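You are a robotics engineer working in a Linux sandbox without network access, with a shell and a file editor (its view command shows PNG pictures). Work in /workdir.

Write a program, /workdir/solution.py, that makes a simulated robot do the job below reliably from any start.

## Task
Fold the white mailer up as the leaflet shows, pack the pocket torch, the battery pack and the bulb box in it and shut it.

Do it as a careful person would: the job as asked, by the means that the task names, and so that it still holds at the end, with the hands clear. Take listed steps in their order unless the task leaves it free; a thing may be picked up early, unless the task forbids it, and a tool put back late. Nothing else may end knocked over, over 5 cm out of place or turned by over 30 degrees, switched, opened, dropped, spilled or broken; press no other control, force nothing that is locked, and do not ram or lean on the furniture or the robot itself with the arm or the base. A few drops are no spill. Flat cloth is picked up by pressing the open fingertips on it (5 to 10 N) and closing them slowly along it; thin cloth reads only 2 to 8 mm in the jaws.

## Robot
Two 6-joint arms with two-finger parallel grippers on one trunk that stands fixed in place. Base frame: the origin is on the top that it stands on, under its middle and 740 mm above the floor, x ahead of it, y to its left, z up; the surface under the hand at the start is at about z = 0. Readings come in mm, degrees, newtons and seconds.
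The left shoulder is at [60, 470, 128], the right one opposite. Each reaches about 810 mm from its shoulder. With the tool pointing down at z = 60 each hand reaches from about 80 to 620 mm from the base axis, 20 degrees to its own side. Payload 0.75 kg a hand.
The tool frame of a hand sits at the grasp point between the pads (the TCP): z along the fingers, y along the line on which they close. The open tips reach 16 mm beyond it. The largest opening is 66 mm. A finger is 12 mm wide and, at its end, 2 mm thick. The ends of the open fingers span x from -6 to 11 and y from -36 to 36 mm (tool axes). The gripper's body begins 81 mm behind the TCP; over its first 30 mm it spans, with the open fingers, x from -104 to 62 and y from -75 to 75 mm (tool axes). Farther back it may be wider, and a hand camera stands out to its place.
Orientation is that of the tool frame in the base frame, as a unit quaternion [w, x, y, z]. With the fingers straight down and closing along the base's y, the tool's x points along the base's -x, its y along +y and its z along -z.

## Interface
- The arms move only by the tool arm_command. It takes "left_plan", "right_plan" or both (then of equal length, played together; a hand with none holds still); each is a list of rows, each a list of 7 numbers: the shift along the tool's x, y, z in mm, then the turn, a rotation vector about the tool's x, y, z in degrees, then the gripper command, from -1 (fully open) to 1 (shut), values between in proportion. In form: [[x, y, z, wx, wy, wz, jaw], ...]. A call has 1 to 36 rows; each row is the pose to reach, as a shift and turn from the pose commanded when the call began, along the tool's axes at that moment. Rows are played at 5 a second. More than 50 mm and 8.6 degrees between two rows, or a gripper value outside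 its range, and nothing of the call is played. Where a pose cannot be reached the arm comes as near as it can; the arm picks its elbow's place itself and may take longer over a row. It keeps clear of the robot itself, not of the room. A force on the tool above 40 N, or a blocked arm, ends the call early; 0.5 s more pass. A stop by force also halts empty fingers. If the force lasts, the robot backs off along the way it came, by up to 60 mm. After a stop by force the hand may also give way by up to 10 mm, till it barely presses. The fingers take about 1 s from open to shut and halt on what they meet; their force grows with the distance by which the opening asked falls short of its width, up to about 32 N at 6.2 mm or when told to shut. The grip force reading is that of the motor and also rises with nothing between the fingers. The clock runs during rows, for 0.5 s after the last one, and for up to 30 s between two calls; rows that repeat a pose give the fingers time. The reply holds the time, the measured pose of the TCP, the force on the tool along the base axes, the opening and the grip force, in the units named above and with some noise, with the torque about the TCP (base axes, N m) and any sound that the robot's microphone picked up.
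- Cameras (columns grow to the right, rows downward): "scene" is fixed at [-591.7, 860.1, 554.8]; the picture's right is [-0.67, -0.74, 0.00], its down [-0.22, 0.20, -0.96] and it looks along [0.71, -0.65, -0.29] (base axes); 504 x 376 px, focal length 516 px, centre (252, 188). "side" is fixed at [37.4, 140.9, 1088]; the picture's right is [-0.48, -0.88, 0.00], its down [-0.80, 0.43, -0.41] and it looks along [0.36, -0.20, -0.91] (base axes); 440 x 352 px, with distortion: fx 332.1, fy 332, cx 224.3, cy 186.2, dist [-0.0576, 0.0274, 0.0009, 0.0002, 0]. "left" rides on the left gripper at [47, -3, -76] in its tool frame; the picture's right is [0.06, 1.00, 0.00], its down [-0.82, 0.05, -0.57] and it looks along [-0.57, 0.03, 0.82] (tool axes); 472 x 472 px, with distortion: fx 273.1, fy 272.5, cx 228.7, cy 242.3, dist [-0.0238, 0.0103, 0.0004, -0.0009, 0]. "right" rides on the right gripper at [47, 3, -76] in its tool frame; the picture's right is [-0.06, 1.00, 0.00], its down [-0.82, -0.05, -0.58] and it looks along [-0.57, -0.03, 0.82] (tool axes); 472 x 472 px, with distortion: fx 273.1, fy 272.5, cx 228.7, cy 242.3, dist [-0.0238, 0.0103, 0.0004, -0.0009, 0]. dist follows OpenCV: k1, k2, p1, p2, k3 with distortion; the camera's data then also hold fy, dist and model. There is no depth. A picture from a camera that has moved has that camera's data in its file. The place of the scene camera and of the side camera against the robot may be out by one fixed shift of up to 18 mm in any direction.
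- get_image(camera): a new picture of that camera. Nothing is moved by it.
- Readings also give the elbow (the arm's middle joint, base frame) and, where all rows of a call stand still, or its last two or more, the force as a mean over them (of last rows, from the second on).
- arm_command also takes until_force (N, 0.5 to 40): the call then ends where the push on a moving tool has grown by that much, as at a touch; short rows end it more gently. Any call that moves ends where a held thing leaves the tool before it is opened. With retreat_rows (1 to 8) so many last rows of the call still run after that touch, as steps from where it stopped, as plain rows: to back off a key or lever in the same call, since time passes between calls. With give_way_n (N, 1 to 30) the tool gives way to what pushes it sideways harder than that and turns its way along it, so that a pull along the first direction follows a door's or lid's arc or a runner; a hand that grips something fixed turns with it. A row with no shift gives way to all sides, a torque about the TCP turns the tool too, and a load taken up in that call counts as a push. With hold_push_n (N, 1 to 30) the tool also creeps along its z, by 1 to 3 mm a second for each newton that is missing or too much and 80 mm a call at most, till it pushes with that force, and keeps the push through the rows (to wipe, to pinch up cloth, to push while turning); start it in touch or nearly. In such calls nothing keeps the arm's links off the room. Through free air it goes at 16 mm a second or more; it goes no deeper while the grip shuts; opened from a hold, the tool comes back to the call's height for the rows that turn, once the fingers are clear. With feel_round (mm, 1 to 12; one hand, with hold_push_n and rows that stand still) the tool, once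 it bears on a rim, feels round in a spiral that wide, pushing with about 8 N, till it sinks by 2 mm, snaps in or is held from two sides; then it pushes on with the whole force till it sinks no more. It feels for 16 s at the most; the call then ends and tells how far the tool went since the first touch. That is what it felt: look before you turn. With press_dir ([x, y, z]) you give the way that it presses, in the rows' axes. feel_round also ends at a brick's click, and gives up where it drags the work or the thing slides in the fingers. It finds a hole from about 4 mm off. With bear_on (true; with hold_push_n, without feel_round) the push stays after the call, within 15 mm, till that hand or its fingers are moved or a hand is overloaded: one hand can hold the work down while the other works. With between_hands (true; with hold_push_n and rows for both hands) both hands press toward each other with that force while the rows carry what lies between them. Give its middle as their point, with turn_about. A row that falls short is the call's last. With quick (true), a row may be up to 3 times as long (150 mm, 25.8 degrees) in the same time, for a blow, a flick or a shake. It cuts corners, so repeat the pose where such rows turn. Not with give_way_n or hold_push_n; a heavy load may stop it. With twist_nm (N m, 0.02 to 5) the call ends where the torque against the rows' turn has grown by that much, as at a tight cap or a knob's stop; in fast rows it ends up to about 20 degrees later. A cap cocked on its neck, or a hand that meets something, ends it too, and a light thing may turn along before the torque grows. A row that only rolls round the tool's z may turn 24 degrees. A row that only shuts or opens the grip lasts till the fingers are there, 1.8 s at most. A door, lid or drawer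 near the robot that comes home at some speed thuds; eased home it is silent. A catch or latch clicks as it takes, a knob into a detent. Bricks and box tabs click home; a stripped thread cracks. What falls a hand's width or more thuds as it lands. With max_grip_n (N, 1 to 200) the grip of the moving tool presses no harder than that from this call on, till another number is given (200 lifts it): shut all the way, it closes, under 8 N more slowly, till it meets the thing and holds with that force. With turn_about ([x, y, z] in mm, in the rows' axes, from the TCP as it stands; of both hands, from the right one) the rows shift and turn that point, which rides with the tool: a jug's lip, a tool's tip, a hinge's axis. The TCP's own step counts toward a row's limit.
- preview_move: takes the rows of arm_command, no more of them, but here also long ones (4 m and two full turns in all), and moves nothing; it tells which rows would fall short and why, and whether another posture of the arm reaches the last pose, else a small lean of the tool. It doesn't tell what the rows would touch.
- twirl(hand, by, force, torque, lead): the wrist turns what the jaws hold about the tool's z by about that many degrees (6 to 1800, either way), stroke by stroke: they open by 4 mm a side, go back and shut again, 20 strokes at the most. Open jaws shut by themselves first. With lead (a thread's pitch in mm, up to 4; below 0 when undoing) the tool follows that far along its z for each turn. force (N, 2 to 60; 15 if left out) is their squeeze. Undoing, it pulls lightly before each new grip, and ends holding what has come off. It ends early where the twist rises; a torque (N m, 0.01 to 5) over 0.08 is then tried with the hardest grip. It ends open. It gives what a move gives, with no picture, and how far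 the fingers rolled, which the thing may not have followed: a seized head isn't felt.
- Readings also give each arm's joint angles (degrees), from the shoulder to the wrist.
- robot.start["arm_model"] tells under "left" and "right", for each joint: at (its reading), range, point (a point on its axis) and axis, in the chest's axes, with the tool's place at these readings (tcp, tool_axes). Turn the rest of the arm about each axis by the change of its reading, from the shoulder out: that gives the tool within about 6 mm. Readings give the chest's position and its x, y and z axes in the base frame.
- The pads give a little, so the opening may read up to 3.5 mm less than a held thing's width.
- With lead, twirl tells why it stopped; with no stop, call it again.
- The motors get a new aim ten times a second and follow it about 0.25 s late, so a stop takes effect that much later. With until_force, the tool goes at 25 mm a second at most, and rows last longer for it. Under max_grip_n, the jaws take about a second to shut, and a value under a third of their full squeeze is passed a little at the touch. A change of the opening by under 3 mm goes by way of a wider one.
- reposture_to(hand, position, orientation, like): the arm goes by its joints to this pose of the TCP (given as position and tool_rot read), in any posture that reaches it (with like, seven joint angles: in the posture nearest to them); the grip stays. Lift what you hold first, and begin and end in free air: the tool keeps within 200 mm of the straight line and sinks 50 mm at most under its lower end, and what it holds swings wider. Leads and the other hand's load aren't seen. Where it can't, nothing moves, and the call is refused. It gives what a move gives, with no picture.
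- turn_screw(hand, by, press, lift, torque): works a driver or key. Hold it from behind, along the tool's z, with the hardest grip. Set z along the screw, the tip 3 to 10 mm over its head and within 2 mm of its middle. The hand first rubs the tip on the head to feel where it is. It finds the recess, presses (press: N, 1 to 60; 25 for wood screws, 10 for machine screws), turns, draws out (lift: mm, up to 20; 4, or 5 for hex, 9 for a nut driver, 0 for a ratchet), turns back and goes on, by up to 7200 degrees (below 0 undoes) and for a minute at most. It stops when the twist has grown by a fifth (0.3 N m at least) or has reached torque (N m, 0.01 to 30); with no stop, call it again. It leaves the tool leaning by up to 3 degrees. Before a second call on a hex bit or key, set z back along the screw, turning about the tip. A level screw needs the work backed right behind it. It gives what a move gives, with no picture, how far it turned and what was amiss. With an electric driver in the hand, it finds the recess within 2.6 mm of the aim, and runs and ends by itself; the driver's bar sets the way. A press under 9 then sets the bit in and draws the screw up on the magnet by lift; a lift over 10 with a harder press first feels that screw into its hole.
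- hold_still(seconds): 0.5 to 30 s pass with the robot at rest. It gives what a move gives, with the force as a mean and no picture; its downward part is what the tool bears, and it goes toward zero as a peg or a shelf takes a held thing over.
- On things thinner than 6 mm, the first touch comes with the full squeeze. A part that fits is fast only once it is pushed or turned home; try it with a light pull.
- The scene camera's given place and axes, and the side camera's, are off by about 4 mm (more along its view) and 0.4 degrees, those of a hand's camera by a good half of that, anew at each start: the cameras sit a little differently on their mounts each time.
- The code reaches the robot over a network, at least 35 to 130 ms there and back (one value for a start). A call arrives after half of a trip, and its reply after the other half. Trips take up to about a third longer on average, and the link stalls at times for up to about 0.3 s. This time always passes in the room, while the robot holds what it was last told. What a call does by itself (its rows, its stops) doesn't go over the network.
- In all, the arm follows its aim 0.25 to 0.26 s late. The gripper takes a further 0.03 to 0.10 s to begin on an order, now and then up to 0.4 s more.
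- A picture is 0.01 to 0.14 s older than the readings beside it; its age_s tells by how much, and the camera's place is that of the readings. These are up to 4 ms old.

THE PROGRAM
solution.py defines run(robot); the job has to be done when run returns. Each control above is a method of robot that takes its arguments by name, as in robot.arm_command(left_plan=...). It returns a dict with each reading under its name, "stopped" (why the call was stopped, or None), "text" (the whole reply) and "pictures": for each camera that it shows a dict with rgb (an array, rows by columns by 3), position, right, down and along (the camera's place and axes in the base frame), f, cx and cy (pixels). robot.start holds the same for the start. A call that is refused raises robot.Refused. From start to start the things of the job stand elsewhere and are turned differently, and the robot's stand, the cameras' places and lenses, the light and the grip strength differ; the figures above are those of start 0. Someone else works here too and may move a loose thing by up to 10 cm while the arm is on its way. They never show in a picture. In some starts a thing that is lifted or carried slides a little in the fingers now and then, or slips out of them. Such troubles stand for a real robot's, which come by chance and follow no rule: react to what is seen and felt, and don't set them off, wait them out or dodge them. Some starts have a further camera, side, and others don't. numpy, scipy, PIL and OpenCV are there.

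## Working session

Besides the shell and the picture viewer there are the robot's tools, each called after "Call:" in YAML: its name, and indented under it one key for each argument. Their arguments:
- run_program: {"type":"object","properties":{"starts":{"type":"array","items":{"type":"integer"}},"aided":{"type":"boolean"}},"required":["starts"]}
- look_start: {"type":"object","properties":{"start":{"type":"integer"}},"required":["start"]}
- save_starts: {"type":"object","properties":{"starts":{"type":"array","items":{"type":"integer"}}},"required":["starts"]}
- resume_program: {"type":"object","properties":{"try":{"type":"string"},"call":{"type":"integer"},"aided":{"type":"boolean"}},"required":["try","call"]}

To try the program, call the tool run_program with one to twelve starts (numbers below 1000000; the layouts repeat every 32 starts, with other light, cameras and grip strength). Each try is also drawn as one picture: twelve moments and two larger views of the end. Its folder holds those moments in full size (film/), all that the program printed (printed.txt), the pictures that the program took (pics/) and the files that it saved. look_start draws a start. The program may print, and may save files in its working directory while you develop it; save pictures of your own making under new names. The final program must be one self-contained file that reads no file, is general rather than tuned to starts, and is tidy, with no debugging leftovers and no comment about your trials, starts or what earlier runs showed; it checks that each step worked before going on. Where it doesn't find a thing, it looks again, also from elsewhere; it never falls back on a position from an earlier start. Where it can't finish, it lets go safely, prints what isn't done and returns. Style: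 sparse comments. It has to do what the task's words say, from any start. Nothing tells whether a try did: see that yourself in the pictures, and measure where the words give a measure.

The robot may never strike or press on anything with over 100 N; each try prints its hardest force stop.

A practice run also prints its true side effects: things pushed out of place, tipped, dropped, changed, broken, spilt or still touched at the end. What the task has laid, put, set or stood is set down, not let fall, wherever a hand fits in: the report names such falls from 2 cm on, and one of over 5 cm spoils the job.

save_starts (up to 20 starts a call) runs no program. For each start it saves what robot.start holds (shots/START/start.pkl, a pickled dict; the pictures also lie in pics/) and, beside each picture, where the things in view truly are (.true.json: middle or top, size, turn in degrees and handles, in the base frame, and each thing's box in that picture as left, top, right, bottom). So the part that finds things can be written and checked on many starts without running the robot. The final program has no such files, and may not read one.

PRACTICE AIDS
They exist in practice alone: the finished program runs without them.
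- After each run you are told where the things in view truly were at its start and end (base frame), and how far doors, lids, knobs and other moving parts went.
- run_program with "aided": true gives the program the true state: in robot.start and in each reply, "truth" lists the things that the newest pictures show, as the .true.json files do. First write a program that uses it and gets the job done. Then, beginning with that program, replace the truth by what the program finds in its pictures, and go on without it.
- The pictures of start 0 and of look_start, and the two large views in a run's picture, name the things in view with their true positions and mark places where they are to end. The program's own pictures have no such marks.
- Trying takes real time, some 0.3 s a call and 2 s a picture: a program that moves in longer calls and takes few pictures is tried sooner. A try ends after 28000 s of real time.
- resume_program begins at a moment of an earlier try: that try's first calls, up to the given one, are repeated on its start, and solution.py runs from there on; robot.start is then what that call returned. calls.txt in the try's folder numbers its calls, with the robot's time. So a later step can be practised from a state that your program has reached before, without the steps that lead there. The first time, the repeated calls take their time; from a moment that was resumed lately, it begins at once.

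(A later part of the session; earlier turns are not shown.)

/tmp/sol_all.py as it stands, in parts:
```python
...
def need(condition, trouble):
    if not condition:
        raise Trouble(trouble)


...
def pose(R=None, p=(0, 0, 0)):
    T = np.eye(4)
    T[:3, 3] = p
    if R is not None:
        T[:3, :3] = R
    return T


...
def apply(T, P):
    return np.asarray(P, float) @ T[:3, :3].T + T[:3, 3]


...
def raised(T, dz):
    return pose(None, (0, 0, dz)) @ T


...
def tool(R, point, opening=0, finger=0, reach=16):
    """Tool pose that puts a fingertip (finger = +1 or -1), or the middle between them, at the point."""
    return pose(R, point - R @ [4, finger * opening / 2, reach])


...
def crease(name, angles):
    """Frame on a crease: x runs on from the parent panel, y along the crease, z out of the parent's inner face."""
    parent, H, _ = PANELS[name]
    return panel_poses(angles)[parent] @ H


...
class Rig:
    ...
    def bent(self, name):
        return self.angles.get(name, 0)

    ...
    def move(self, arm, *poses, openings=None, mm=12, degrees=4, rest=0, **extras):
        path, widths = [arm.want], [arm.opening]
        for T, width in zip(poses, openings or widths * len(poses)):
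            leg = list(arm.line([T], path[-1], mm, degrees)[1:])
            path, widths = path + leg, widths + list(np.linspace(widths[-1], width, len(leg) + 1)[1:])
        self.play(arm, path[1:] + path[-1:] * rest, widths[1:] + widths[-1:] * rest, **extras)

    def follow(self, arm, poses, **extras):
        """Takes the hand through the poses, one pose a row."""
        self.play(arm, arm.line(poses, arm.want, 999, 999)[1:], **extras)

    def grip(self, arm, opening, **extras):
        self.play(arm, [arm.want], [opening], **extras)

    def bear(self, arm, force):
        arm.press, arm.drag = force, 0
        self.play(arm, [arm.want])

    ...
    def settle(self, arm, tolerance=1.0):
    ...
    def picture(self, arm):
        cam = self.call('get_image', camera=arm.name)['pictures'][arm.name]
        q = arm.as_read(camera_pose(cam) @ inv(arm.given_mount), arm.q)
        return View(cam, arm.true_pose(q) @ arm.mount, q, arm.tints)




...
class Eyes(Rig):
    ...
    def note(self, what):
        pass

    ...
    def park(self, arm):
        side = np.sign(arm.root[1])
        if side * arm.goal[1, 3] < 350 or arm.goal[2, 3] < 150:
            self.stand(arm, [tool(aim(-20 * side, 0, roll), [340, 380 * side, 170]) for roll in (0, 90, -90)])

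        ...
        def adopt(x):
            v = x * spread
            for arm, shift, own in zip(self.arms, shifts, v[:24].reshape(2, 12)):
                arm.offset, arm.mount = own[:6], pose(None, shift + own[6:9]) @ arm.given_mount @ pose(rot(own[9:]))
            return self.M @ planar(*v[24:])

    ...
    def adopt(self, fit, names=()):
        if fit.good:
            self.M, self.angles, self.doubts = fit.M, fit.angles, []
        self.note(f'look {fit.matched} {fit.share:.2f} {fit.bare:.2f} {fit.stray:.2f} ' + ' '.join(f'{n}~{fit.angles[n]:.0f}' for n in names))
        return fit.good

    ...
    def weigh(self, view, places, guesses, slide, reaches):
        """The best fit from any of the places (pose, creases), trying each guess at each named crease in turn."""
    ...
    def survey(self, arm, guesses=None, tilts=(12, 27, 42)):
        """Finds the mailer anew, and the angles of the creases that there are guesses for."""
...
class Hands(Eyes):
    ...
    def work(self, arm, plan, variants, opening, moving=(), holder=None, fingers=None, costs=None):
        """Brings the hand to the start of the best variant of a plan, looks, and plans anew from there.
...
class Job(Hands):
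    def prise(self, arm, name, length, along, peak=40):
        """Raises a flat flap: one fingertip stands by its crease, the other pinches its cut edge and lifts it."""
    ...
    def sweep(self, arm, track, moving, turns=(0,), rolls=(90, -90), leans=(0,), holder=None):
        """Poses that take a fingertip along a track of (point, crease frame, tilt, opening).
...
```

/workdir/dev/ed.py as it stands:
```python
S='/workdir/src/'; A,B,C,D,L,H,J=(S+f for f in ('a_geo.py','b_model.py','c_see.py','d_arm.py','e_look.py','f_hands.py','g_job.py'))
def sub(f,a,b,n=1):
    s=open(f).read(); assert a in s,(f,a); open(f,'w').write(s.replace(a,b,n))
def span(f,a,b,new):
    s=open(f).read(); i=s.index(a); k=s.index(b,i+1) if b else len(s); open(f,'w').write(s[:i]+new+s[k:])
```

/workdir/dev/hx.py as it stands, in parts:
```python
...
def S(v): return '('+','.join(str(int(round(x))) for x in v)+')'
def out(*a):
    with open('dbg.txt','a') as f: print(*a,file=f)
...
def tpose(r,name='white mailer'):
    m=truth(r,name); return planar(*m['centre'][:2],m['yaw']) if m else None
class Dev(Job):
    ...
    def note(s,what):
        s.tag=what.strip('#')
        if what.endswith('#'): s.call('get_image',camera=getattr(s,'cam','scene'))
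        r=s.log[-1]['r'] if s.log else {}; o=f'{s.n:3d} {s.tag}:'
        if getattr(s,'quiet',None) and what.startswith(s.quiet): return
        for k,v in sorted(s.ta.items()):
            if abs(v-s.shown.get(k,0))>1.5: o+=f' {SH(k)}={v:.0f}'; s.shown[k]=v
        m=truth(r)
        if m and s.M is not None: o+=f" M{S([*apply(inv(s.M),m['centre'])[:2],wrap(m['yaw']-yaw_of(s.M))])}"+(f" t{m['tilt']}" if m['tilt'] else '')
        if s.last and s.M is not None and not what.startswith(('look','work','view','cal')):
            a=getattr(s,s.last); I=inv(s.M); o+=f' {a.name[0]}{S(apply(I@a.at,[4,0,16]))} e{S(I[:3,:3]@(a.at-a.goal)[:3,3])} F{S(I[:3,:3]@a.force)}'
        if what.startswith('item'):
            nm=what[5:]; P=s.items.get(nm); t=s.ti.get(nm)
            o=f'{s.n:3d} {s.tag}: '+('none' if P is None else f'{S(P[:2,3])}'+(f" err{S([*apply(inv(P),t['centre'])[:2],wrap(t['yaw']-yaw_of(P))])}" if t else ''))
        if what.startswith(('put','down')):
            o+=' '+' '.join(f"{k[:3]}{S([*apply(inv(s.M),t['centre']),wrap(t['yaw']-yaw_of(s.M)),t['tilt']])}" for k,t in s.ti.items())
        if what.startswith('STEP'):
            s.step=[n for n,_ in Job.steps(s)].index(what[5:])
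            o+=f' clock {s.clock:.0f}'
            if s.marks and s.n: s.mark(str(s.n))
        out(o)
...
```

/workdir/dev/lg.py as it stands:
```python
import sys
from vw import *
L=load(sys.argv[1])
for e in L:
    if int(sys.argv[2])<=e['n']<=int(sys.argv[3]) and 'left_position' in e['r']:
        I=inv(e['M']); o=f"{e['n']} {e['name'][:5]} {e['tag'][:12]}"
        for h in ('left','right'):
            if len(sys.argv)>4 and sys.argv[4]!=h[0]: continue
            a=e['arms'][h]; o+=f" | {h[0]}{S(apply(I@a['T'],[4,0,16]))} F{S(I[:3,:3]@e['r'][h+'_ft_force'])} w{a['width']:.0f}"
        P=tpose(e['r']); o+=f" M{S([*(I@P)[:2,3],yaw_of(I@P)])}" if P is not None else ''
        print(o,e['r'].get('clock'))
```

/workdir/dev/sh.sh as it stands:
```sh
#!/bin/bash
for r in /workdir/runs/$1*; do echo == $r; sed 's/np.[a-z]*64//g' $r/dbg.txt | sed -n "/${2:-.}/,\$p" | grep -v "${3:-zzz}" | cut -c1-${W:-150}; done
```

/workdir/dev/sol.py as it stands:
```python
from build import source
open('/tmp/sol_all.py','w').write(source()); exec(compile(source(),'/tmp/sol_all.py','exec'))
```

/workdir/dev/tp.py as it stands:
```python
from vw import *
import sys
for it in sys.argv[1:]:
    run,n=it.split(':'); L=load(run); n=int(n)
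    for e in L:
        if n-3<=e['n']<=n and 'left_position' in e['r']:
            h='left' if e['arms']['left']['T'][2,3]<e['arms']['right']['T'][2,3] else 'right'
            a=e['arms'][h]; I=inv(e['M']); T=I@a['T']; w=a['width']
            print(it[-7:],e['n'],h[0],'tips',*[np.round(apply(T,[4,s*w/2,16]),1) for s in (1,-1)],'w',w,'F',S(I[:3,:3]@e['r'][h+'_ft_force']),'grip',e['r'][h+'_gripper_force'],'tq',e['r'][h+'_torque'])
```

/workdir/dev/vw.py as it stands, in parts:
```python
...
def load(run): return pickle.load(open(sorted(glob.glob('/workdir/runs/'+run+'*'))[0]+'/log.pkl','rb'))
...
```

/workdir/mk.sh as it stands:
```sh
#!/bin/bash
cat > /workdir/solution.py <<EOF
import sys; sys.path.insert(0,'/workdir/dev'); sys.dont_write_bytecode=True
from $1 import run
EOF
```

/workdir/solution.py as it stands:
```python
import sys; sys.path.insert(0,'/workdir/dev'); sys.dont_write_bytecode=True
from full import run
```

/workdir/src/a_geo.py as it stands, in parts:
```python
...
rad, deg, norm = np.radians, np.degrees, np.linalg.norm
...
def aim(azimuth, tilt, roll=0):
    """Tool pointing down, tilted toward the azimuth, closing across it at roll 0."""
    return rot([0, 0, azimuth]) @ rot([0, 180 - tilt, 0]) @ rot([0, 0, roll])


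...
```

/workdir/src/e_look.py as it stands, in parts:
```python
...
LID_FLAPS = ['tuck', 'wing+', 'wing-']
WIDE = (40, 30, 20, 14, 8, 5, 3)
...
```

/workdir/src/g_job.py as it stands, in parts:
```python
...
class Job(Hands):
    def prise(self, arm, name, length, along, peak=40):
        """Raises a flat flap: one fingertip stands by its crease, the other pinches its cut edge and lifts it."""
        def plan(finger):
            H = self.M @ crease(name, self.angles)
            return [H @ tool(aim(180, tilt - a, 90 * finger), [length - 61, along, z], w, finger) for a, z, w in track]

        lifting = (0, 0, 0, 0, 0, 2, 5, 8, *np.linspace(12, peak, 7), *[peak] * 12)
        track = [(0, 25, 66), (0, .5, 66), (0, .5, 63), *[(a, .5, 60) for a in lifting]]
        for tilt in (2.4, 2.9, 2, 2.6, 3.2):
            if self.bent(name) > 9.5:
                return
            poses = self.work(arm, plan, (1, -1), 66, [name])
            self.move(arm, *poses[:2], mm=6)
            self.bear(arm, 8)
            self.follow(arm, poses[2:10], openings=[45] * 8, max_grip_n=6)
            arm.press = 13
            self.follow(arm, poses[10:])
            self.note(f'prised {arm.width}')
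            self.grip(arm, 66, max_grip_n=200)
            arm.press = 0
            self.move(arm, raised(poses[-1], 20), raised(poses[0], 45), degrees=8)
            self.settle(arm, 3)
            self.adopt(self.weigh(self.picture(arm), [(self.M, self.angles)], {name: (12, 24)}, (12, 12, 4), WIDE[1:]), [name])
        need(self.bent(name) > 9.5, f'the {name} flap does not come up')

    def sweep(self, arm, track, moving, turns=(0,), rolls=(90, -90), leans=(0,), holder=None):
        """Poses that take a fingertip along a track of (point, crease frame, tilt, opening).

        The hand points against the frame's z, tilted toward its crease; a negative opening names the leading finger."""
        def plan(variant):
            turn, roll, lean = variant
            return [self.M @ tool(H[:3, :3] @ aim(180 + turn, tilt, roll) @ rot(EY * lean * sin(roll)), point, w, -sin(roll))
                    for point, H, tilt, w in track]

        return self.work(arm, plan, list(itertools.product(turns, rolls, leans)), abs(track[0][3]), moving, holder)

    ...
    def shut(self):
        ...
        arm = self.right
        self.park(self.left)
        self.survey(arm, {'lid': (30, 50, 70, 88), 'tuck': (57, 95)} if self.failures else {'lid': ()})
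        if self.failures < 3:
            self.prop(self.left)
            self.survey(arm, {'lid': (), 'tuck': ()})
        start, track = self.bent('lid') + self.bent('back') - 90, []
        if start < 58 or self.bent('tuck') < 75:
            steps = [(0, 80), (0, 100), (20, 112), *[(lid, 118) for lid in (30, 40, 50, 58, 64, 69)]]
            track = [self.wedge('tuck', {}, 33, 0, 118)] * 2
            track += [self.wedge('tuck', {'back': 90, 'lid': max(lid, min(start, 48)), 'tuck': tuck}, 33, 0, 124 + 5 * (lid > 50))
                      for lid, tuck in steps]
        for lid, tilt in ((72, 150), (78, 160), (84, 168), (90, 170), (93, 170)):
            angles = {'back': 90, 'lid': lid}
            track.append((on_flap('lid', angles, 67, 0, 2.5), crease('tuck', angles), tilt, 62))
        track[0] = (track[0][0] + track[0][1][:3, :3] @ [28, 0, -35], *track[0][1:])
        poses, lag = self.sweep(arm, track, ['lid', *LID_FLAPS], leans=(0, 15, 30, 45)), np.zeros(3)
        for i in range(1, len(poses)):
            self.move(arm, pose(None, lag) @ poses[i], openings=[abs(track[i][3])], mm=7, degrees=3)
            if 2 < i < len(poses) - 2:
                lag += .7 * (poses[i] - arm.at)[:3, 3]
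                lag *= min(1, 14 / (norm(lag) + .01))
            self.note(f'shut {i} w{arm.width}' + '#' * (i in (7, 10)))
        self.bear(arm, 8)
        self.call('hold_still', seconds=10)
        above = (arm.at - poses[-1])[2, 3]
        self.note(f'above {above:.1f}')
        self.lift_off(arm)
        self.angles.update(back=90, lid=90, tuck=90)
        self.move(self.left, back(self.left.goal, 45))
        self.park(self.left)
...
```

```bash
cd /workdir/dev; for s in 171 176 182; do W=120 sh sh.sh 059_start$s 'STEP shut' 'look\|work' | head -20; done; cat vw.py
```

```text
== /workdir/runs/059_start171
680 STEP shutting: M(-3,4,0) r(-118,-4,234) e(-1,0,1) F(1,0,-2) clock 1106
688 propped: M(1,2,-1) l(0,59,31) e(0,-1,-1) F(6,0,2)
694 shut 1 w32.0: M(-4,0,0) r(0,-5,169) e(0,1,4) F(2,0,3)
695 shut 2 w42.1: lid=25 tuck=68 M(-4,0,0) r(0,-6,154) e(0,-4,6) F(8,-6,3)
696 shut 3 w42.2: tuck=84 M(-4,0,0) r(0,-5,145) e(0,-7,8) F(7,-5,3)
697 shut 4 w42.2: tuck=102 M(-4,0,0) r(-2,0,136) e(-3,-11,10) F(6,-7,4)
698 shut 5 w40.2: lid=32 tuck=117 M(-4,0,0) r(-2,-1,126) e(-4,-12,9) F(-5,2,3)
699 shut 6 w39.9: lid=41 tuck=120 M(-4,0,0) r(-1,-10,116) e(-4,-12,9) F(-8,3,2)
701 shut 7 w39.9: lid=48 tuck=122 M(-4,0,0) r(1,-16,104) e(-3,-10,8) F(-7,3,2)
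702 shut 8 w42.7: lid=52 M(-3,-1,0) r(2,-17,96) e(-1,-8,11) F(-6,3,4)
703 shut 9 w42.3: lid=59 M(-3,0,0) r(2,-20,88) e(0,-7,13) F(-6,3,5)
705 shut 10 w42.3: lid=66 M(-3,0,0) r(3,-22,80) e(2,-6,13) F(-4,3,5)
706 shut 11 w61.6: lid=74 tuck=101 M(-3,-2,0) r(3,-29,75) e(4,5,6) F(7,-5,3)
707 shut 12 w61.6: lid=77 tuck=100 M(-5,-9,1) r(1,-39,75) e(4,6,6) F(8,-4,2)
708 shut 13 w61.4: lid=82 tuck=96 M(-6,-13,1) r(0,-44,71) e(4,6,8) F(8,-6,2)
709 shut 14 w61.7: lid=91 tuck=89 M(-6,-15,1) r(0,-46,62) e(3,5,8) F(-7,7,1)
710 shut 15 w62.2: M(-6,-15,1) r(0,-46,60) e(3,4,10) F(-8,7,5)
712 above 2.7: M(-6,-15,1) r(0,-46,59) e(3,4,10) F(-2,2,11)
717 shut done: M(-8,-16,1) l(333,-45,169) e(0,0,-1) F(0,0,-3)
== /workdir/runs/059_start176
702 STEP shutting: M(2,2,0) r(-119,9,234) e(0,0,1) F(1,0,-2) clock 1163
710 propped: M(1,0,0) l(0,60,33) e(0,0,1) F(5,2,2)
717 shut 1 w33.0: M(1,1,0) r(1,-14,158) e(1,2,0) F(2,-1,3)
718 shut 2 w41.6: lid=34 tuck=67 M(1,4,-1) r(0,-12,144) e(0,-3,1) F(7,-5,2)
719 shut 3 w43.2: tuck=80 M(1,4,-1) r(0,-11,135) e(-1,-8,3) F(6,-7,3)
720 shut 4 w41.7: lid=41 tuck=84 M(1,4,-1) r(-1,-7,132) e(-2,-12,6) F(6,-7,2)
721 shut 5 w40.3: tuck=91 M(0,5,-1) t1 r(-2,-5,130) e(-3,-17,10) F(5,-8,5)
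722 shut 6 w40.4: lid=52 tuck=93 M(0,6,-1) r(-2,-15,117) e(-4,-19,9) F(-6,-1,3)
724 shut 7 w40.3: lid=62 M(0,6,-1) r(-2,-24,104) e(-5,-20,6) F(-6,0,2)
725 shut 8 w42.6: lid=70 tuck=88 M(0,7,-1) r(-2,-26,93) e(-5,-19,5) F(-5,0,2)
726 shut 9 w42.6: lid=74 tuck=85 M(0,8,-1) r(-2,-29,87) e(-6,-20,6) F(-8,1,3)
728 shut 10 w42.6: lid=76 tuck=81 M(0,8,-1) r(-1,-32,83) e(-6,-22,8) F(-6,1,3)
729 shut 11 w62.6: lid=74 tuck=69 M(0,7,-1) r(4,-30,77) e(0,-2,0) F(8,-7,1)
730 shut 12 w62.7: lid=76 tuck=57 M(0,5,-1) r(4,-34,76) e(3,4,1) F(7,-6,2)
731 shut 13 w62.7: lid=81 M(0,1,-1) r(4,-40,73) e(5,6,3) F(8,-3,2)
732 shut 14 w62.4: lid=85 tuck=51 M(0,-1,-1) r(3,-43,67) e(6,7,7) F(-7,7,4)
733 shut 15 w62.6: tuck=49 M(0,-1,-1) r(3,-43,64) e(7,6,10) F(-8,8,6)
735 above 7.1: tuck=45 M(0,-1,-1) r(3,-44,64) e(7,5,9) F(0,1,12)
740 shut done: lid=75 tuck=52 M(-1,-1,-1) l(333,-21,171) e(0,-1,1) F(0,0,-4)
== /workdir/runs/059_start182
717 STEP shutting: M(-1,-1,-1) r(-120,1,229) e(-2,0,2) F(8,-5,3) clock 1126
726 propped: M(-1,1,-1) l(0,60,31) e(0,0,-1) F(5,1,3)
732 shut 1 w32.4: M(-1,-3,-1) r(-1,-6,169) e(-1,0,5) F(0,1,4)
733 shut 2 w42.1: lid=25 tuck=68 M(-1,-2,-1) r(-1,-5,153) e(-1,-4,4) F(7,-6,3)
734 shut 3 w43.7: tuck=78 M(-1,-2,-1) r(-2,-4,146) e(-2,-7,8) F(3,-4,3)
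735 shut 4 w41.9: lid=31 tuck=94 M(-1,-2,-1) r(-2,-2,136) e(-3,-13,9) F(1,-4,6)
736 shut 5 w40.5: lid=36 tuck=108 M(-1,-2,-1) t1 r(-1,-4,128) e(-4,-16,12) F(-7,1,4)
737 shut 6 w40.4: lid=45 tuck=111 M(-1,-1,-1) r(-1,-14,119) e(-4,-16,12) F(-7,0,3)
739 shut 7 w40.1: lid=56 M(-1,-1,-1) r(-1,-22,106) e(-4,-17,10) F(-6,2,3)
740 shut 8 w43.1: lid=61 tuck=112 M(-1,-1,-2) r(-1,-24,94) e(-5,-16,9) F(-6,1,1)
741 shut 9 w43.2: lid=67 M(-1,-1,-2) r(-1,-26,87) e(-5,-16,9) F(-6,2,1)
743 shut 10 w43.2: lid=72 M(-1,0,-2) r(-1,-28,80) e(-5,-16,8) F(-6,2,0)
744 shut 11 w62.0: lid=69 tuck=104 M(-1,-2,-2) r(5,-27,78) e(1,2,3) F(8,-5,1)
745 shut 12 w62.2: M(-2,-10,0) r(4,-36,80) e(3,5,8) F(7,-4,3)
746 shut 13 w62.2: lid=80 tuck=98 M(-3,-13,1) r(2,-42,73) e(4,5,9) F(8,-3,2)
747 shut 14 w62.3: lid=89 tuck=91 M(-4,-14,1) r(2,-44,64) e(5,5,10) F(-4,6,4)
748 shut 15 w62.3: lid=91 tuck=88 M(-4,-14,1) r(1,-44,60) e(5,5,11) F(-6,6,4)
750 above 2.7: M(-4,-14,1) r(1,-45,59) e(5,4,11) F(-3,5,9)
756 shut done: M(-5,-14,1) l(334,-29,172) e(2,0,2) F(0,3,-3)
from hx import *
def load(run): return pickle.load(open(sorted(glob.glob('/workdir/runs/'+run+'*'))[0]+'/log.pkl','rb'))
def view(e):
    h=e['args']['camera']; cam=e['r']['pictures'][h]; a=e['arms'][h]
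    return View(cam,a['T']@a['X'])
def wrist(L): return [e for e in L if e['name']=='get_image' and e['args']['camera'] in('left','right')]
def marks(v,f,z=2):
    i,kind,n,target,clear=v.edges(f.camera,f.angles,3); uv=project(v.cam,apply(inv(f.camera),folded(f.angles,EDGE_PANEL[i],EDGE_AT[i])))
    ok=clear&(np.abs((uv*n).sum(1)-target)<1.6); im=cv2.resize(v.cam['rgb'],None,fx=z,fy=z)
    for p,k,o in zip(uv,kind,ok):
        if o or k: cv2.circle(im,tuple(int(x) for x in (p+.5)*z),1,[(0,0,255),(0,200,0),(0,255,255)][k] if o else [0,(255,0,0),(255,0,255)][k],-1)
    return im[::-1,::-1].copy(),[(int((ok&(kind==k)).sum()),int((kind==k).sum())) for k in range(3)]
def show(ims,nc=2,w=None):
    if w: ims=[cv2.resize(i,(w,w),interpolation=cv2.INTER_AREA) for i in ims]
    while len(ims)%nc: ims.append(ims[0]*0)
    cv2.imwrite('/workdir/pics/a.png',np.vstack([np.hstack(ims[i:i+nc]) for i in range(0,len(ims),nc)])[...,::-1])
```

```bash
cd /workdir/dev; python3 lg.py 059_start176 709 730 | cut -c1-130; python3 lg.py 059_start182 726 746 | cut -c1-130 | awk 'NR%2==0'
```

```text
710 arm_c look 73 0.68 | l(0,60,33) F(5,2,2) w66 | r(-122,7,232) F(6,-3,2) w66 M(1,0,0) 1174.1
711 repos propped | l(0,60,33) F(5,1,2) w66 | r(-123,9,233) F(-2,2,-3) w66 M(1,0,0) 1175.2
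713 arm_c work [  0 -9 | l(0,62,33) F(5,1,1) w66 | r(-121,11,233) F(3,-1,0) w33 M(2,1,0) 1177.0
714 repos work [  0 -9 | l(0,62,33) F(3,1,2) w66 | r(-1,2,201) F(-8,5,-3) w33 M(2,1,0) 1178.3
715 arm_c work [  0 -9 | l(0,62,33) F(4,0,2) w66 | r(1,1,200) F(-7,5,-3) w33 M(2,1,0) 1179.4
717 arm_c look 107 0.9 | l(-2,61,33) F(2,1,2) w66 | r(1,-14,158) F(2,-1,3) w33 M(1,1,0) 1181.7
718 arm_c shut 1 w33.0 | l(-2,61,33) F(3,1,2) w66 | r(0,-12,144) F(7,-5,2) w42 M(1,4,-1) 1183.5
719 arm_c shut 2 w41.6 | l(-2,61,33) F(3,2,2) w66 | r(0,-11,135) F(6,-7,3) w43 M(1,4,-1) 1185.0
720 arm_c shut 3 w43.2 | l(-2,61,33) F(3,2,2) w66 | r(-1,-7,132) F(6,-7,2) w42 M(1,4,-1) 1186.5
721 arm_c shut 4 w41.7 | l(-3,63,33) F(4,3,1) w66 | r(-2,-5,130) F(5,-8,5) w40 M(0,5,-1) 1188.0
722 arm_c shut 5 w40.3 | l(-3,63,33) F(3,4,1) w66 | r(-2,-15,117) F(-6,-1,3) w40 M(0,6,-1) 1189.5
723 arm_c shut 6 w40.4 | l(-3,63,33) F(3,4,2) w66 | r(-2,-24,104) F(-6,0,2) w40 M(0,6,-1) 1190.9
725 arm_c shut 7 w40.3 | l(-4,64,33) F(3,4,2) w65 | r(-2,-26,93) F(-5,0,2) w43 M(0,7,-1) 1192.6
726 arm_c shut 8 w42.6 | l(-4,64,33) F(3,4,2) w66 | r(-2,-29,87) F(-8,1,3) w43 M(0,8,-1) 1193.6
727 arm_c shut 9 w42.6 | l(-4,65,33) F(3,4,2) w66 | r(-1,-32,83) F(-6,1,3) w43 M(0,8,-1) 1194.6
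729 arm_c shut 10 w42. | l(-4,64,33) F(2,1,0) w66 | r(4,-30,77) F(8,-7,1) w63 M(0,7,-1) 1196.5
730 arm_c shut 11 w62. | l(-3,63,33) F(1,0,2) w66 | r(4,-34,76) F(7,-6,2) w63 M(0,5,-1) 1197.7
727 repos propped | l(0,60,31) F(4,1,2) w66 | r(-30,-89,235) F(-8,9,-3) w66 M(-1,1,-1) 1140.9
730 repos work [  0 -9 | l(0,58,31) F(3,1,2) w66 | r(0,15,205) F(8,-5,2) w32 M(0,-1,-1) 1144.8
733 arm_c shut 1 w32.4 | l(-1,56,31) F(3,1,2) w66 | r(-1,-5,153) F(7,-6,3) w42 M(-1,-2,-1) 1148.2
735 arm_c shut 3 w43.7 | l(-1,56,31) F(3,2,2) w66 | r(-2,-2,136) F(1,-4,6) w42 M(-1,-2,-1) 1150.6
737 arm_c shut 5 w40.5 | l(-1,56,31) F(3,2,2) w66 | r(-1,-14,119) F(-7,0,3) w40 M(-1,-1,-1) 1153.6
740 arm_c shut 7 w40.1 | l(-2,56,31) F(3,2,2) w66 | r(-1,-24,94) F(-6,1,1) w43 M(-1,-1,-2) 1156.4
742 arm_c shut 9 w43.2 | l(-2,57,31) F(2,3,2) w66 | r(-1,-28,80) F(-6,2,0) w43 M(-1,0,-2) 1158.4
745 arm_c shut 11 w62. | l(-2,56,31) F(2,1,1) w66 | r(4,-36,80) F(7,-4,3) w62 M(-2,-10,0) 1161.8
```

```bash
cd /workdir/dev; cat > x4.py <<'E'
from ed import *
sub(J,"""            steps = [(0, 80), (0, 100), (20, 112), *[(lid, 118) for lid in (30, 40, 50, 58, 64, 69)]]""","""            steps = [(0, 80), (0, 100), (20, 114), *[(lid, 126) for lid in (26, 28, 40, 50, 58, 64, 69)]]""")
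span(J,"        poses, lag = self.sweep(arm, track, ['lid', *LID_FLAPS], leans=(0, 15, 30, 45))","            self.note(f'shut {i}","""        poses = self.sweep(arm, track, ['lid', *LID_FLAPS], leans=(0, 15, 30, 45))
        lag, propped = np.zeros(3), self.left.at
        for i in range(1, len(poses)):
            to_come = len(poses) - 1 - i
            lag *= min(1, (24 if to_come > 4 else 12) / (norm(lag) + .01))
            lag[:2] *= to_come != 4
            T = pose(None, (self.left.at - propped)[:3, 3]) @ poses[i]
            self.move(arm, pose(None, lag) @ T, openings=[abs(track[i][3])], mm=7, degrees=3)
            lag += .7 * (T - arm.at)[:3, 3] * (i > 1 and to_come > 1)
""")
sub(J,"'#' * (i in (7, 10))","'#' * (i in (7, 11))")
E
python3 x4.py; for r in /workdir/runs/05[6-9]_*; do echo -n "$(basename $r | cut -c1-3,10-): "; awk '/STEP/{s=substr($4,1,2) substr($5,1,1); if($3=="the") printf " |%s",s} /prised/{w=$3; sub(/:/,"",w); printf " %.0f",w}' $r/dbg.txt | sed 's/|[a-z]* |/|/g; s/|[a-z]* |/|/g; s/|[a-z]* |/|/g' | cut -c1-150; echo; done | grep -v '^$'
```

```text
05672:  |lew
057104:  |frw 60 |baw 46 53 |riw 62 |lew 61 |riw
057105:  |frw 45 57 |baw 44 45 |riw 62 |lew 61 |riw
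057114:  |frw 45 45 45 59 |baw 45 44 45 44 54 |riw 62 |riw
057116:  |frw 58 |baw 45 44 45 54 |riw 61 |lew 60 |riw
057117:  |frw 60 |baw 45 |riw 62 |lew 60 |riw
057127:  |frw 59 |baw 45 |riw 62 |lew 62 |tuf
058131:  |frw 60 |baw 45 |riw 62 |lew 59 |riw
058132:  |frw 60 |baw 45 |riw 61 |lew 61 |riw
058133:  |frw 60 |baw 45 45 |riw 60 |lew 61 |riw
058134:  |frw 45 46 45 60 |baw 46 44 |riw 61 |lew 60 |riw
058135:  |frw 58 |baw 45 |riw 62 |lew 62 |riw
058138:  |frw 57 |baw 44 44 44 |riw 61 |lew 61 |riw
059171:  |frw 60 |baw 45 45 45 45 54 |riw 62 |lew 59 |liM
059173:  |frw 46 58 |baw 45 |riw 62 |lew 61
059174:  |frw 59 |baw 45 54 |riw 61 |lew 62
059176:  |frw 60 |baw 45 45 44 54 |riw 60 |lew 62 |liM
059177:  |frw 44 44 45 60 |baw 46 45 45 45 44 |baw 45 45 45 45 45 |baw 45 45 45 45 45 |baw 44 45 44 45 44 |baw 45
059179:  |frw 60 |baw 44 45 54 |riw 62 |lew 60 |liM
059182:  |frw 59 |baw 45 |riw 61 |lew 63 |liM
059183:  |frw 59 |baw 56 |riw 62 |lew 62 |liM
```

```bash
cd /workdir/dev; W=130 sh sh.sh 059_start177 'STEP the back' 'zzz' | head -14; python3 tp.py 059_start177:243 059_start171:$(awk '/STEP the back/{on=1} on&&/prised/{print $1; exit}' ../runs/059_start171/dbg.txt)
```

```text
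== /workdir/runs/059_start177
219 STEP the back wall: M(6,0,-1) r(-114,46,109) e(-2,1,-2) F(0,1,1) clock 318
222 look 399 0.82 0.00 0.27 back~1 tuck~-1: M(3,0,-1)
222 work -1 cost 4: M(3,0,-1)
225 look 137 1.00 0.00 0.00 : M(0,2,-1)
229 prised 45.6: M(1,5,-1) l(0,234,18) e(0,-2,-4) F(-1,4,4)
232 look 152 0.99 0.00 0.00 tuck~-1: M(1,1,-2)
232 work -1 cost 0: M(1,1,-2)
237 look 141 0.99 0.00 0.00 : M(0,2,-2)
241 prised 45.3: M(2,5,-1) l(-1,235,17) e(-1,-2,-4) F(-1,3,3)
244 look 150 0.97 0.00 0.00 tuck~-1: M(1,2,-1)
244 work -1 cost 0: M(1,2,-1)
247 look 141 1.00 0.00 0.00 : M(0,2,-1)
251 prised 45.4: M(2,4,-1) l(-1,235,18) e(-1,-2,-4) F(-2,6,4)
177:243 240 l tips [  0.1 273.7   5.9] [  0.1 212.    3.3] w 61.7 F (-2,4,4) grip 4.1 tq [-0.27, 0.02, 0.05]
177:243 241 l tips [ -0.6 252.7  31. ] [ -0.8 216.5   3.8] w 45.3 F (-1,3,4) grip 0.1 tq [-0.17, 0.06, -0.06]
177:243 242 l tips [ -0.5 263.9  43. ] [ -0.6 213.8   3.3] w 63.9 F (-2,8,14) grip 0.1 tq [-0.08, 0.02, -0.09]
177:243 243 l tips [  0.4 278.3  70.6] [  0.4 212.3  73.6] w 66.0 F (1,-4,-1) grip 0.1 tq [0.01, -0.01, 0.03]
171:178 175 l tips [ -0.4 276.9   0.9] [ -0.6 211.1   3.2] w 65.9 F (0,0,3) grip 0.2 tq [0.03, 0.07, -0.02]
171:178 176 l tips [ -0.9 277.1   0.1] [ -1.1 211.2   2.3] w 65.9 F (2,0,6) grip 0.1 tq [-0.19, -0.07, 0.04]
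171:178 177 l tips [ -0.1 273.5   6.2] [ -0.2 212.    2.5] w 61.6 F (-2,4,6) grip 3.5 tq [-0.26, 0.01, -0.01]
171:178 178 l tips [ -0.3 252.5  32. ] [ -0.1 216.7   4.4] w 45.2 F (-1,4,4) grip 0.1 tq [-0.19, 0.03, 0.02]
```

```bash
cd /workdir/dev; cat > p60.py <<'E'
from hx import *
def trial(j,name='tuck',length=56.8,along=0,tilt=2.4,press=(8,13),grip=6,lift=(0,0,0,0,0,2,5,8,12,17,21,26,31,35,40),off=61,step=True,arm=None,w=60):
    arm=arm or j.left
    track=[(0,25,66),(0,.5,66),(0,.5,63),*[(a,.5,w) for a in lift]]
    def plan(finger):
        H=j.M@crease(name,j.angles)
        return [H@tool(aim(180,tilt-a,90*finger),[length-off,along,z],w,finger) for a,z,w in track]
    poses=j.work(arm,plan,(1,-1),66,[name])
    def rep(tag):
        r=j.log[-1]['r']; P=tpose(r); I=inv(P@crease(name,{})); T=I@arm.at
        tips=sorted([apply(T,[4,s*arm.width/2,16])[[0,2]]+[0,1.5] for s in (1,-1)],key=lambda p:p[0])
        out(tag,'th',round(j.ta.get(name,0),1),'lid',round(j.ta.get('lid',0),1),'w',arm.width,*[np.round(t,1) for t in tips],'F',S(I[:3,:3]@arm.force),'g',r[arm.name+'_gripper_force'],'M',np.round((inv(j.M)@P)[:2,3],1))
    j.move(arm,*poses[:2],mm=6); j.bear(arm,press[0]); rep('down')
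    j.follow(arm,poses[2:8],openings=[45]*6,max_grip_n=grip); rep('closed')
    for a,T in zip(lift[5:],poses[8:]):
        if a>8: arm.press=press[1]
        j.follow(arm,[T]); rep(f'a={a}')
        if arm.width<47: break
    j.grip(arm,66,max_grip_n=200); arm.press=0
    j.move(arm,raised(arm.goal,20),raised(poses[0],45),degrees=8); rep('after')
    return j.ta.get(name,0)
E
cat > res.json <<'E'
{"run":"059_start177","call":219,"code":"import p60\nj.quiet=('look','work');j.park(j.right);j.survey(j.left)\nfor k in (dict(),dict(tilt=3.6),dict(tilt=1.4)):\n  out(k)\n  if p60.trial(j,**k)>6: break"}
E
../mk.sh res; ls ../runs | tail -3
```

```text
059_start179
059_start182
059_start183
```

Call:
resume_program:
  try: "059_start177"
  call: 219
  aided: true

```text
start 177: the program ran to its end; ended at 362 s after 39 calls; force stops 0; side effects: none; picture: runs/060_start177/film.png
truly, at the start (base frame, mm): white mailer middle [227.0, -280.0, 2.0], turned 78.0 degrees; pocket torch middle [275.0, 24.0, 9.0], turned 68.0 degrees; white mailer inside top [223.0, -279.0, 3.0], turned 78.0 degrees; battery pack middle [374.0, -396.0, 8.0], turned -44.0 degrees; bulb box middle [372.0, -492.0, 8.0], turned 60.0 degrees; driver block middle [453.0, 390.0, 13.0], turned -90.0 degrees; lens disc middle [358.0, 385.0, 9.0], turned -90.0 degrees; alloy thumb nut middle [433.0, 330.0, 9.0], turned 90.0 degrees; reflector cup middle [278.0, 385.0, 12.0], turned -90.0 degrees; lens disc middle [358.0, 310.0, 9.0], turned -90.0 degrees; reflector cup middle [278.0, 310.0, 12.0], turned -90.0 degrees; alloy thumb nut middle [483.0, 285.0, 9.0], turned 90.0 degrees; lamp module middle [208.0, 385.0, 8.0], turned -90.0 degrees; work light leaflet middle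 [646.0, 565.0, 133.0], turned -90.0 degrees; lens disc middle [358.0, 235.0, 9.0], turned -90.0 degrees; switch cap middle [438.0, 235.0, 8.0], turned -90.0 degrees
truly, at the end (base frame, mm): white mailer middle [237.0, -109.0, 2.0], turned 0.0 degrees; pocket torch middle [454.0, 157.0, 9.0], turned 50.0 degrees; white mailer inside top [237.0, -105.0, 3.0], turned 0.0 degrees; battery pack middle [432.0, -371.0, 8.0], turned -74.0 degrees; bulb box middle [372.0, -492.0, 8.0], turned 60.0 degrees; white mailer tuck flap middle [238.0, 135.0, 9.0], turned to 15.0 degrees (shut 90.0, open 0.0); white mailer lid middle [238.0, 57.0, 2.0], turned to -0.0 degrees (shut 90.0, open 0.0); reflector cup middle [278.0, 235.0, 12.0], turned -90.0 degrees; lamp module middle [208.0, 235.0, 8.0], turned -90.0 degrees; white mailer right lid wing middle [338.0, 57.0, 2.0], turned to 0.2 degrees (shut 90.0, open 0.0); white mailer left lid wing middle [138.0, 58.0, 2.0], turned to 0.1 degrees (shut 90.0, open 0.0); lens disc middle [358.0, 235.0, 9.0], turned -90.0 degrees; reflector cup middle [278.0, 310.0, 12.0], turned -90.0 degrees; lamp module middle [208.0, 310.0, 8.0], turned -90.0 degrees; white mailer back wall middle [238.0, -25.0, 2.0], turned to -0.0 degrees (shut 90.0, open 0.0); white mailer right back ear middle [346.0, -27.0, 2.0], turned to 0.1 degrees (shut 90.0, open 0.0)
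truly, parts that move: white mailer left back ear turns from 90 (shut) to 0 (open) degrees: 0 at the start, 0 to 0.4 on the way, 0.3 at the end; white mailer back wall turns from 90 (shut) to 0 (open) degrees: -0 at the start, -0.1 to 0.1 on the way, -0 at the end; white mailer right back ear turns from 90 (shut) to 0 (open) degrees: 0 at the start, 0 to 0.1 on the way, 0.1 at the end; white mailer right outer wall turns from 90 (shut) to 0 (open) degrees: -0 at the start, -0 to 0.2 on the way, 0 at the end; white mailer right lid wing turns from 90 (shut) to 0 (open) degrees: 0 at the start, 0 to 0.2 on the way, 0.2 at the end; white mailer lid turns from 90 (shut) to 0 (open) degrees: -0 at the start, -0 to -0 on the way, -0 at the end; white mailer right wall top turns from 90 (shut) to 0 (open) degrees: 0 at the start, 0 to 0 on the way, 0 at the end; white mailer right inner wall turns from 90 (shut) to 0 (open) degrees: 0 at the start, 0 to 0 on the way, 0 at the end
```

```bash
cd /workdir/dev; cat ../runs/060*/dbg.txt | cut -c1-130
```

```text
{}
down th 0.0 lid 0.0 w 66.1 [-7.4  3.1] [58.6  0.2] F (-1,-1,14) g 0.1 M [0.4 2. ]
closed th 0.2 lid -0.0 w 60.6 [-5.5  2.8] [55.   0.3] F (7,2,10) g 6.5 M [1.3 0.9]
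a=2 th 1.9 lid -0.0 w 60.5 [-5.5  3.1] [54.9  2.3] F (6,3,9) g 5.9 M [1.3 0.9]
a=5 th 5.4 lid -0.0 w 60.8 [-5.9  3. ] [54.8  5.6] F (6,2,9) g 5.6 M [1.3 0.9]
a=8 th 8.4 lid -0.0 w 60.5 [-5.6  2.8] [54.6  8.3] F (6,3,7) g 5.8 M [1.3 0.9]
a=12 th 12.9 lid -0.0 w 60.2 [-5.7  2.8] [53.6 12.8] F (5,3,13) g 4.6 M [1.3 0.9]
a=17 th 18.0 lid -0.0 w 60.3 [-5.9  3.2] [52.5 17.9] F (7,4,12) g 4.0 M [1.3 0.9]
a=21 th 3.8 lid -0.0 w 58.4 [-5.6  3.1] [49.9 21.1] F (5,3,10) g 0.0 M [1.3 0.9]
a=26 th 3.8 lid -0.0 w 44.9 [-4.9  3.3] [36.4 21. ] F (1,1,5) g 0.1 M [1.4 3.9]
after th 3.8 lid 0.0 w 65.6 [-1.3 71.8] [64.2 69.3] F (-5,-2,-1) g 0.0 M [ 2.3 -3.1]
{'tilt': 3.6}
down th 3.8 lid 0.0 w 66.1 [-5.8  4.6] [60.2  0.2] F (0,0,15) g 0.0 M [0.4 0.9]
closed th 3.8 lid 0.0 w 59.8 [-0.6  3.3] [59.1  0.4] F (13,5,17) g 4.1 M [0.4 1.9]
a=2 th 4.2 lid -0.0 w 55.2 [-0.2  3.2] [54.9  1.8] F (6,2,8) g 7.5 M [ 1.3 -2.2]
a=5 th 6.8 lid -0.0 w 55.0 [0.1 2.8] [55.1  3.8] F (6,2,8) g 7.4 M [ 1.3 -2.2]
a=8 th 9.9 lid -0.0 w 54.8 [-0.1  3. ] [54.6  7. ] F (7,2,7) g 7.3 M [ 1.3 -2.2]
a=12 th 13.7 lid -0.0 w 54.7 [-0.1  2.9] [54.  10.5] F (5,2,10) g 6.4 M [ 1.3 -2.2]
a=17 th 18.7 lid -0.0 w 55.0 [-0.2  3.1] [53.3 15.6] F (6,2,9) g 6.6 M [ 1.3 -2.2]
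a=21 th 22.9 lid -0.0 w 54.8 [-0.   3.2] [52.3 19.4] F (6,3,10) g 5.9 M [ 1.3 -2.2]
a=26 th 27.4 lid -0.0 w 54.3 [0.1 3.3] [50.5 23.5] F (6,2,9) g 5.4 M [ 1.3 -2.2]
a=31 th 32.7 lid -0.0 w 54.4 [-0.1  3.3] [48.2 28.2] F (7,4,10) g 5.2 M [ 1.3 -2.2]
a=35 th 36.4 lid 0.0 w 54.3 [-0.1  3.4] [46.4 31.4] F (7,3,9) g 5.1 M [ 1.3 -2.2]
a=40 th 41.4 lid 0.0 w 54.0 [-0.2  3.5] [43.5 35.3] F (8,3,10) g 4.1 M [ 1.3 -2.2]
after th 15.0 lid -0.0 w 66.0 [-0.3 71.8] [65.5 67.5] F (-5,-3,0) g 0.1 M [ 1.3 -5.2]
```

```bash
cd /workdir/dev; cat > x4.py <<'E'
from ed import *
span(J,"    def prise(","    def sweep(",'''    def prise(self, arm, name, length, along, peak=40):
        """Raises a flat flap: one fingertip stands on its crease, the other pinches its cut edge and lifts it."""
        def plan(finger):
            H = self.M @ crease(name, self.angles)
            return [H @ tool(aim(180, tilt - a, 90 * finger), [anchor, along, z], w, finger) for a, z, w in track]

        wide = min(66, length + 5.5)
        anchor, lifting = length - wide + 5, (0, 0, 0, 0, 0, 2, 5, 8, 8, 8, 12, 16, 20, *np.linspace(20, peak, 6), *[peak] * 12)
        track = [(0, 25, wide), (0, .5, wide), (0, .5, wide - 3), *[(a, .5, wide - 6) for a in lifting]]
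        for tilt in (2.6, 3.2, 2, 2.6, 3.6):
            if self.bent(name) > 9.5:
                return
            poses = self.work(arm, plan, (1, -1), wide, [name])
            self.move(arm, *poses[:2], mm=6)
            self.bear(arm, 8)
            self.follow(arm, poses[2:9], openings=[45] * 7, max_grip_n=6)
            self.note(f'pinched {arm.width}')
            for arm.press, squeeze, stage in ((14, 6, poses[9:11]), (20, 8, poses[11:16]), (20, 10, poses[16:])):
                self.follow(arm, stage, max_grip_n=squeeze)
                self.note(f'prising {arm.width}')
            self.note(f'prised {arm.width}')
            self.grip(arm, wide, max_grip_n=200)
            arm.press = 0
            self.move(arm, raised(poses[-1], 20), raised(poses[0], 45), degrees=8)
            self.grip(arm, 66)
            self.settle(arm, 3)
            self.adopt(self.weigh(self.picture(arm), [(self.M, self.angles)], {name: (12, 24)}, (12, 12, 4), WIDE[1:]), [name])
        need(self.bent(name) > 9.5, f'the {name} flap does not come up')

''')
sub('hx.py',"        if what.startswith('item'):","        if what.startswith(('pris','pinch')): o+=f\" g{r.get(s.last+'_gripper_force')}\"\n        if what.startswith('item'):")
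E
python3 x4.py
cat > res.json <<'E'
{"run":"059_start177","call":219,"code":"j.quiet=('work',);j.park(j.right);j.survey(j.left)\nj.prise(j.left,'tuck',56.8,0)"}
E
```

```text
(no output)
```

Call:
resume_program:
  try: "059_start177"
  call: 219

```text
start 177: the program ran to its end; ended at 345 s after 18 calls; force stops 0; side effects: none; picture: runs/061_start177/film.png
truly, at the start (base frame, mm): white mailer middle [227.0, -280.0, 2.0], turned 78.0 degrees; pocket torch middle [275.0, 24.0, 9.0], turned 68.0 degrees; white mailer inside top [223.0, -279.0, 3.0], turned 78.0 degrees; battery pack middle [374.0, -396.0, 8.0], turned -44.0 degrees; bulb box middle [372.0, -492.0, 8.0], turned 60.0 degrees; driver block middle [453.0, 390.0, 13.0], turned -90.0 degrees; lens disc middle [358.0, 385.0, 9.0], turned -90.0 degrees; alloy thumb nut middle [433.0, 330.0, 9.0], turned 90.0 degrees; reflector cup middle [278.0, 385.0, 12.0], turned -90.0 degrees; lens disc middle [358.0, 310.0, 9.0], turned -90.0 degrees; reflector cup middle [278.0, 310.0, 12.0], turned -90.0 degrees; alloy thumb nut middle [483.0, 285.0, 9.0], turned 90.0 degrees; lamp module middle [208.0, 385.0, 8.0], turned -90.0 degrees; work light leaflet middle [646.0, 565.0, 133.0], turned -90.0 degrees; lens disc middle [358.0, 235.0, 9.0], turned -90.0 degrees; switch cap middle [438.0, 235.0, 8.0], turned -90.0 degrees
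truly, at the end (base frame, mm): white mailer middle [235.0, -102.0, 2.0], turned 0.0 degrees; pocket torch middle [454.0, 157.0, 9.0], turned 50.0 degrees; white mailer inside top [235.0, -98.0, 3.0], turned 0.0 degrees; battery pack middle [432.0, -371.0, 8.0], turned -74.0 degrees; bulb box middle [372.0, -492.0, 8.0], turned 60.0 degrees; white mailer tuck flap middle [235.0, 142.0, 10.0], turned to 16.9 degrees (shut 90.0, open 0.0); white mailer lid middle [235.0, 65.0, 2.0], turned to -0.1 degrees (shut 90.0, open 0.0); lamp module middle [208.0, 235.0, 8.0], turned -90.0 degrees; reflector cup middle [278.0, 235.0, 12.0], turned -90.0 degrees; white mailer right lid wing middle [335.0, 65.0, 2.0], turned to 0.1 degrees (shut 90.0, open 0.0); white mailer left lid wing middle [135.0, 64.0, 2.0], turned to 0.1 degrees (shut 90.0, open 0.0); lens disc middle [358.0, 235.0, 9.0], turned -90.0 degrees; lamp module middle [208.0, 310.0, 8.0], turned -90.0 degrees; reflector cup middle [278.0, 310.0, 12.0], turned -90.0 degrees; white mailer back wall middle [235.0, -18.0, 2.0], turned to -0.0 degrees (shut 90.0, open 0.0); lens disc middle [358.0, 310.0, 9.0], turned -90.0 degrees
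truly, parts that move: white mailer left outer wall turns from 90 (shut) to 0 (open) degrees: 0.1 at the start, 0.1 to 0.1 on the way, 0.1 at the end; white mailer left back ear turns from 90 (shut) to 0 (open) degrees: 0.3 at the start, 0.3 to 0.3 on the way, 0.3 at the end; white mailer left wall top turns from 90 (shut) to 0 (open) degrees: -0.1 at the start, -0.1 to -0.1 on the way, -0.1 at the end; white mailer left front ear turns from 90 (shut) to 0 (open) degrees: -11.1 at the start, -11.1 to -11.1 on the way, -11.1 at the end; white mailer left inner wall turns from 90 (shut) to 0 (open) degrees: -0.1 at the start, -0.1 to -0.1 on the way, -0.1 at the end; white mailer front wall turns from 90 (shut) to 0 (open) degrees: 86.4 at the start, 86.4 to 86.4 on the way, 86.4 at the end; white mailer back wall turns from 90 (shut) to 0 (open) degrees: 0 at the start, 0 to 0 on the way, -0 at the end; white mailer left lid wing turns from 90 (shut) to 0 (open) degrees: 0 at the start, 0 to 0.1 on the way, 0.1 at the end
```

```bash
cd /workdir/dev; cat ../runs/061*/dbg.txt | cut -c1-130
```

```text
223 look 398 0.76 0.00 0.30 :
227 look 141 0.99 0.00 0.01 :
230 pinched 56.3: l(1,244,3) e(1,-1,1) F(-3,7,10) g4.7
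231 prising 56.1: l(1,244,5) e(1,-1,1) F(-2,6,13) g4.3
232 prising 55.5: l(1,242,11) e(1,-1,1) F(-2,5,16) g8.1
233 prising 54.2: l(0,238,20) e(0,-1,1) F(-3,7,16) g7.5
233 prised 54.2: l(0,238,20) e(0,-1,1) F(-3,7,16) g7.5
237 look 149 0.97 0.00 0.01 tuck~17:
```

```bash
cd /workdir/dev; python3 - <<'E'
from ed import *
sub(J,"            self.grip(arm, 66)\n            self.settle(arm, 3)","            self.settle(arm, 3)")
E
for s in 173 174; do echo == $s; grep -n 'item\|TROUBLE\|!!\|REFUSED' ../runs/059_start$s/dbg.txt | grep -v heard | cut -c1-190 | head -12; done; python3 - <<'E'
import json,glob,numpy as np
for f in sorted(glob.glob('/workdir/shots/*/'),key=lambda f:int(f.split('/')[-2])):
    T={}
    for g in glob.glob(f+'**/*.true.json',recursive=True):
        d=json.load(open(g)); d=d if isinstance(d,list) else d.get('things',d.get('truth'))
        for t in d: T[t['name']]=t
    o=[]
    for n in ('battery pack','bulb box','pocket torch'):
        if n in T:
            c=np.array(T[n]['centre'][:2]); r=min(np.hypot(*(c-[60,s*470])) for s in (1,-1))
            if r<260: o.append(f"{n[:3]}{c.astype(int).tolist()} r{r:.0f}")
    if o: print(f.split('/')[-2],*o,end=' | ')
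E
```

```text
== 173
15: 31 item pocket torch: (320,89) err(-3,-3,0)
16: 31 item battery pack: none
17: 31 item bulb box: (485,-435) err(1,2,-1)
20: 38 item pocket torch: (319,94) err(1,-3,0)
23: 52 item pocket torch: (405,190) err(3,-2,-1)
145:393 item pocket torch: (404,194) err(3,-1,0)
157:433 item battery pack: (225,-473) err(1,2,-4)
158:  434 !!  right hand out of reach, approached as far as the arm can: row 3 (row 3: the arm would meet the robot's body; short by 14.0 mm and 0.0 degrees)
159:435 TROUBLE a move fell short: M(-2,5,0) r(-424,69,49) e(0,0,0) F(-2,-1,2)
160:438 REFUSED it found no way there; nothing moved [  1.1 -28.8 150.3  -1.1  59.4 -89.7] [  1.3 -28.6 150.3  -1.2  59.4 -89.4]: M(-2,5,0) l(429,-53,229) e(2,1,1) F(1,0,-3)
163:445 item battery pack: (225,-473) err(2,2,-4)
164:  446 !!  right hand out of reach, approached as far as the arm can: row 3 (row 3: the arm would meet the robot's body; short by 12.0 mm and 0.0 degrees)
== 174
15: 32 item pocket torch: (321,129) err(-3,2,0)
16: 32 item battery pack: none
17: 32 item bulb box: (496,-442) err(-1,3,-2)
20: 39 item pocket torch: (324,130) err(-5,4,0)
23: 53 item pocket torch: (405,205) err(-5,3,0)
24: 65 item battery pack: (216,-425) err(1,0,-1)
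25:  66 !!  right hand out of reach, approached as far as the arm can: row 3 (row 3: the arm would meet the robot's body; short by 7.0 mm and 0.0 degrees)
26: 67 TROUBLE a move fell short: M(2,-2,0) r(191,177,42) e(0,0,0) F(0,0,2)
39:  108 !! stopped in row 15 (right hand): the force on the tool passed its limit at 43 N (the readings are from after the stop); the commanded pose is now the measured one
40:109 TROUBLE stopped in row 15 (right hand): the force on the tool passed its limit at 43 N (the readings are from after the stop); the commanded pose is now the measured one: M(28,26,50) 
171:480 item pocket torch: (406,205) err(-5,4,0)
183:524 REFUSED it found no way there; nothing moved [ 14.  -56.4 125.8  -5.6 122.5  -7.9] [  5.1 -34.9 152.5  -7.2  74.  -14.3]: M(-2,3,0) r(-426,211,239) e(4,80,180) F(0,-2,2)
1 bat[308, -503] r250 | 2 bat[231, -447] r173 | 3 bat[245, -477] r185 | 4 bul[314, -453] r255 | 5 bul[198, -427] r145 | 6 bul[294, -469] r234 | 7 bat[318, -445] r259 | 8 bat[192, -331] r192 | 13 bat[223, -475] r163 | 14 bat[215, -424] r162 | 16 bat[277, -437] r219 | 18 bat[318, -478] r258 | 19 bul[299, -435] r242 | 20 bat[301, -515] r245 | 21 bul[308, -428] r252 | 22 bat[303, -429] r246 | 23 bat[318, -502] r260 | 24 bul[250, -402] r202 | 25 bat[272, -500] r214 | 2002 bat[318, -478] r258 | 4242 bat[318, -478] r258 | 50003 bul[299, -435] r242 | 
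```

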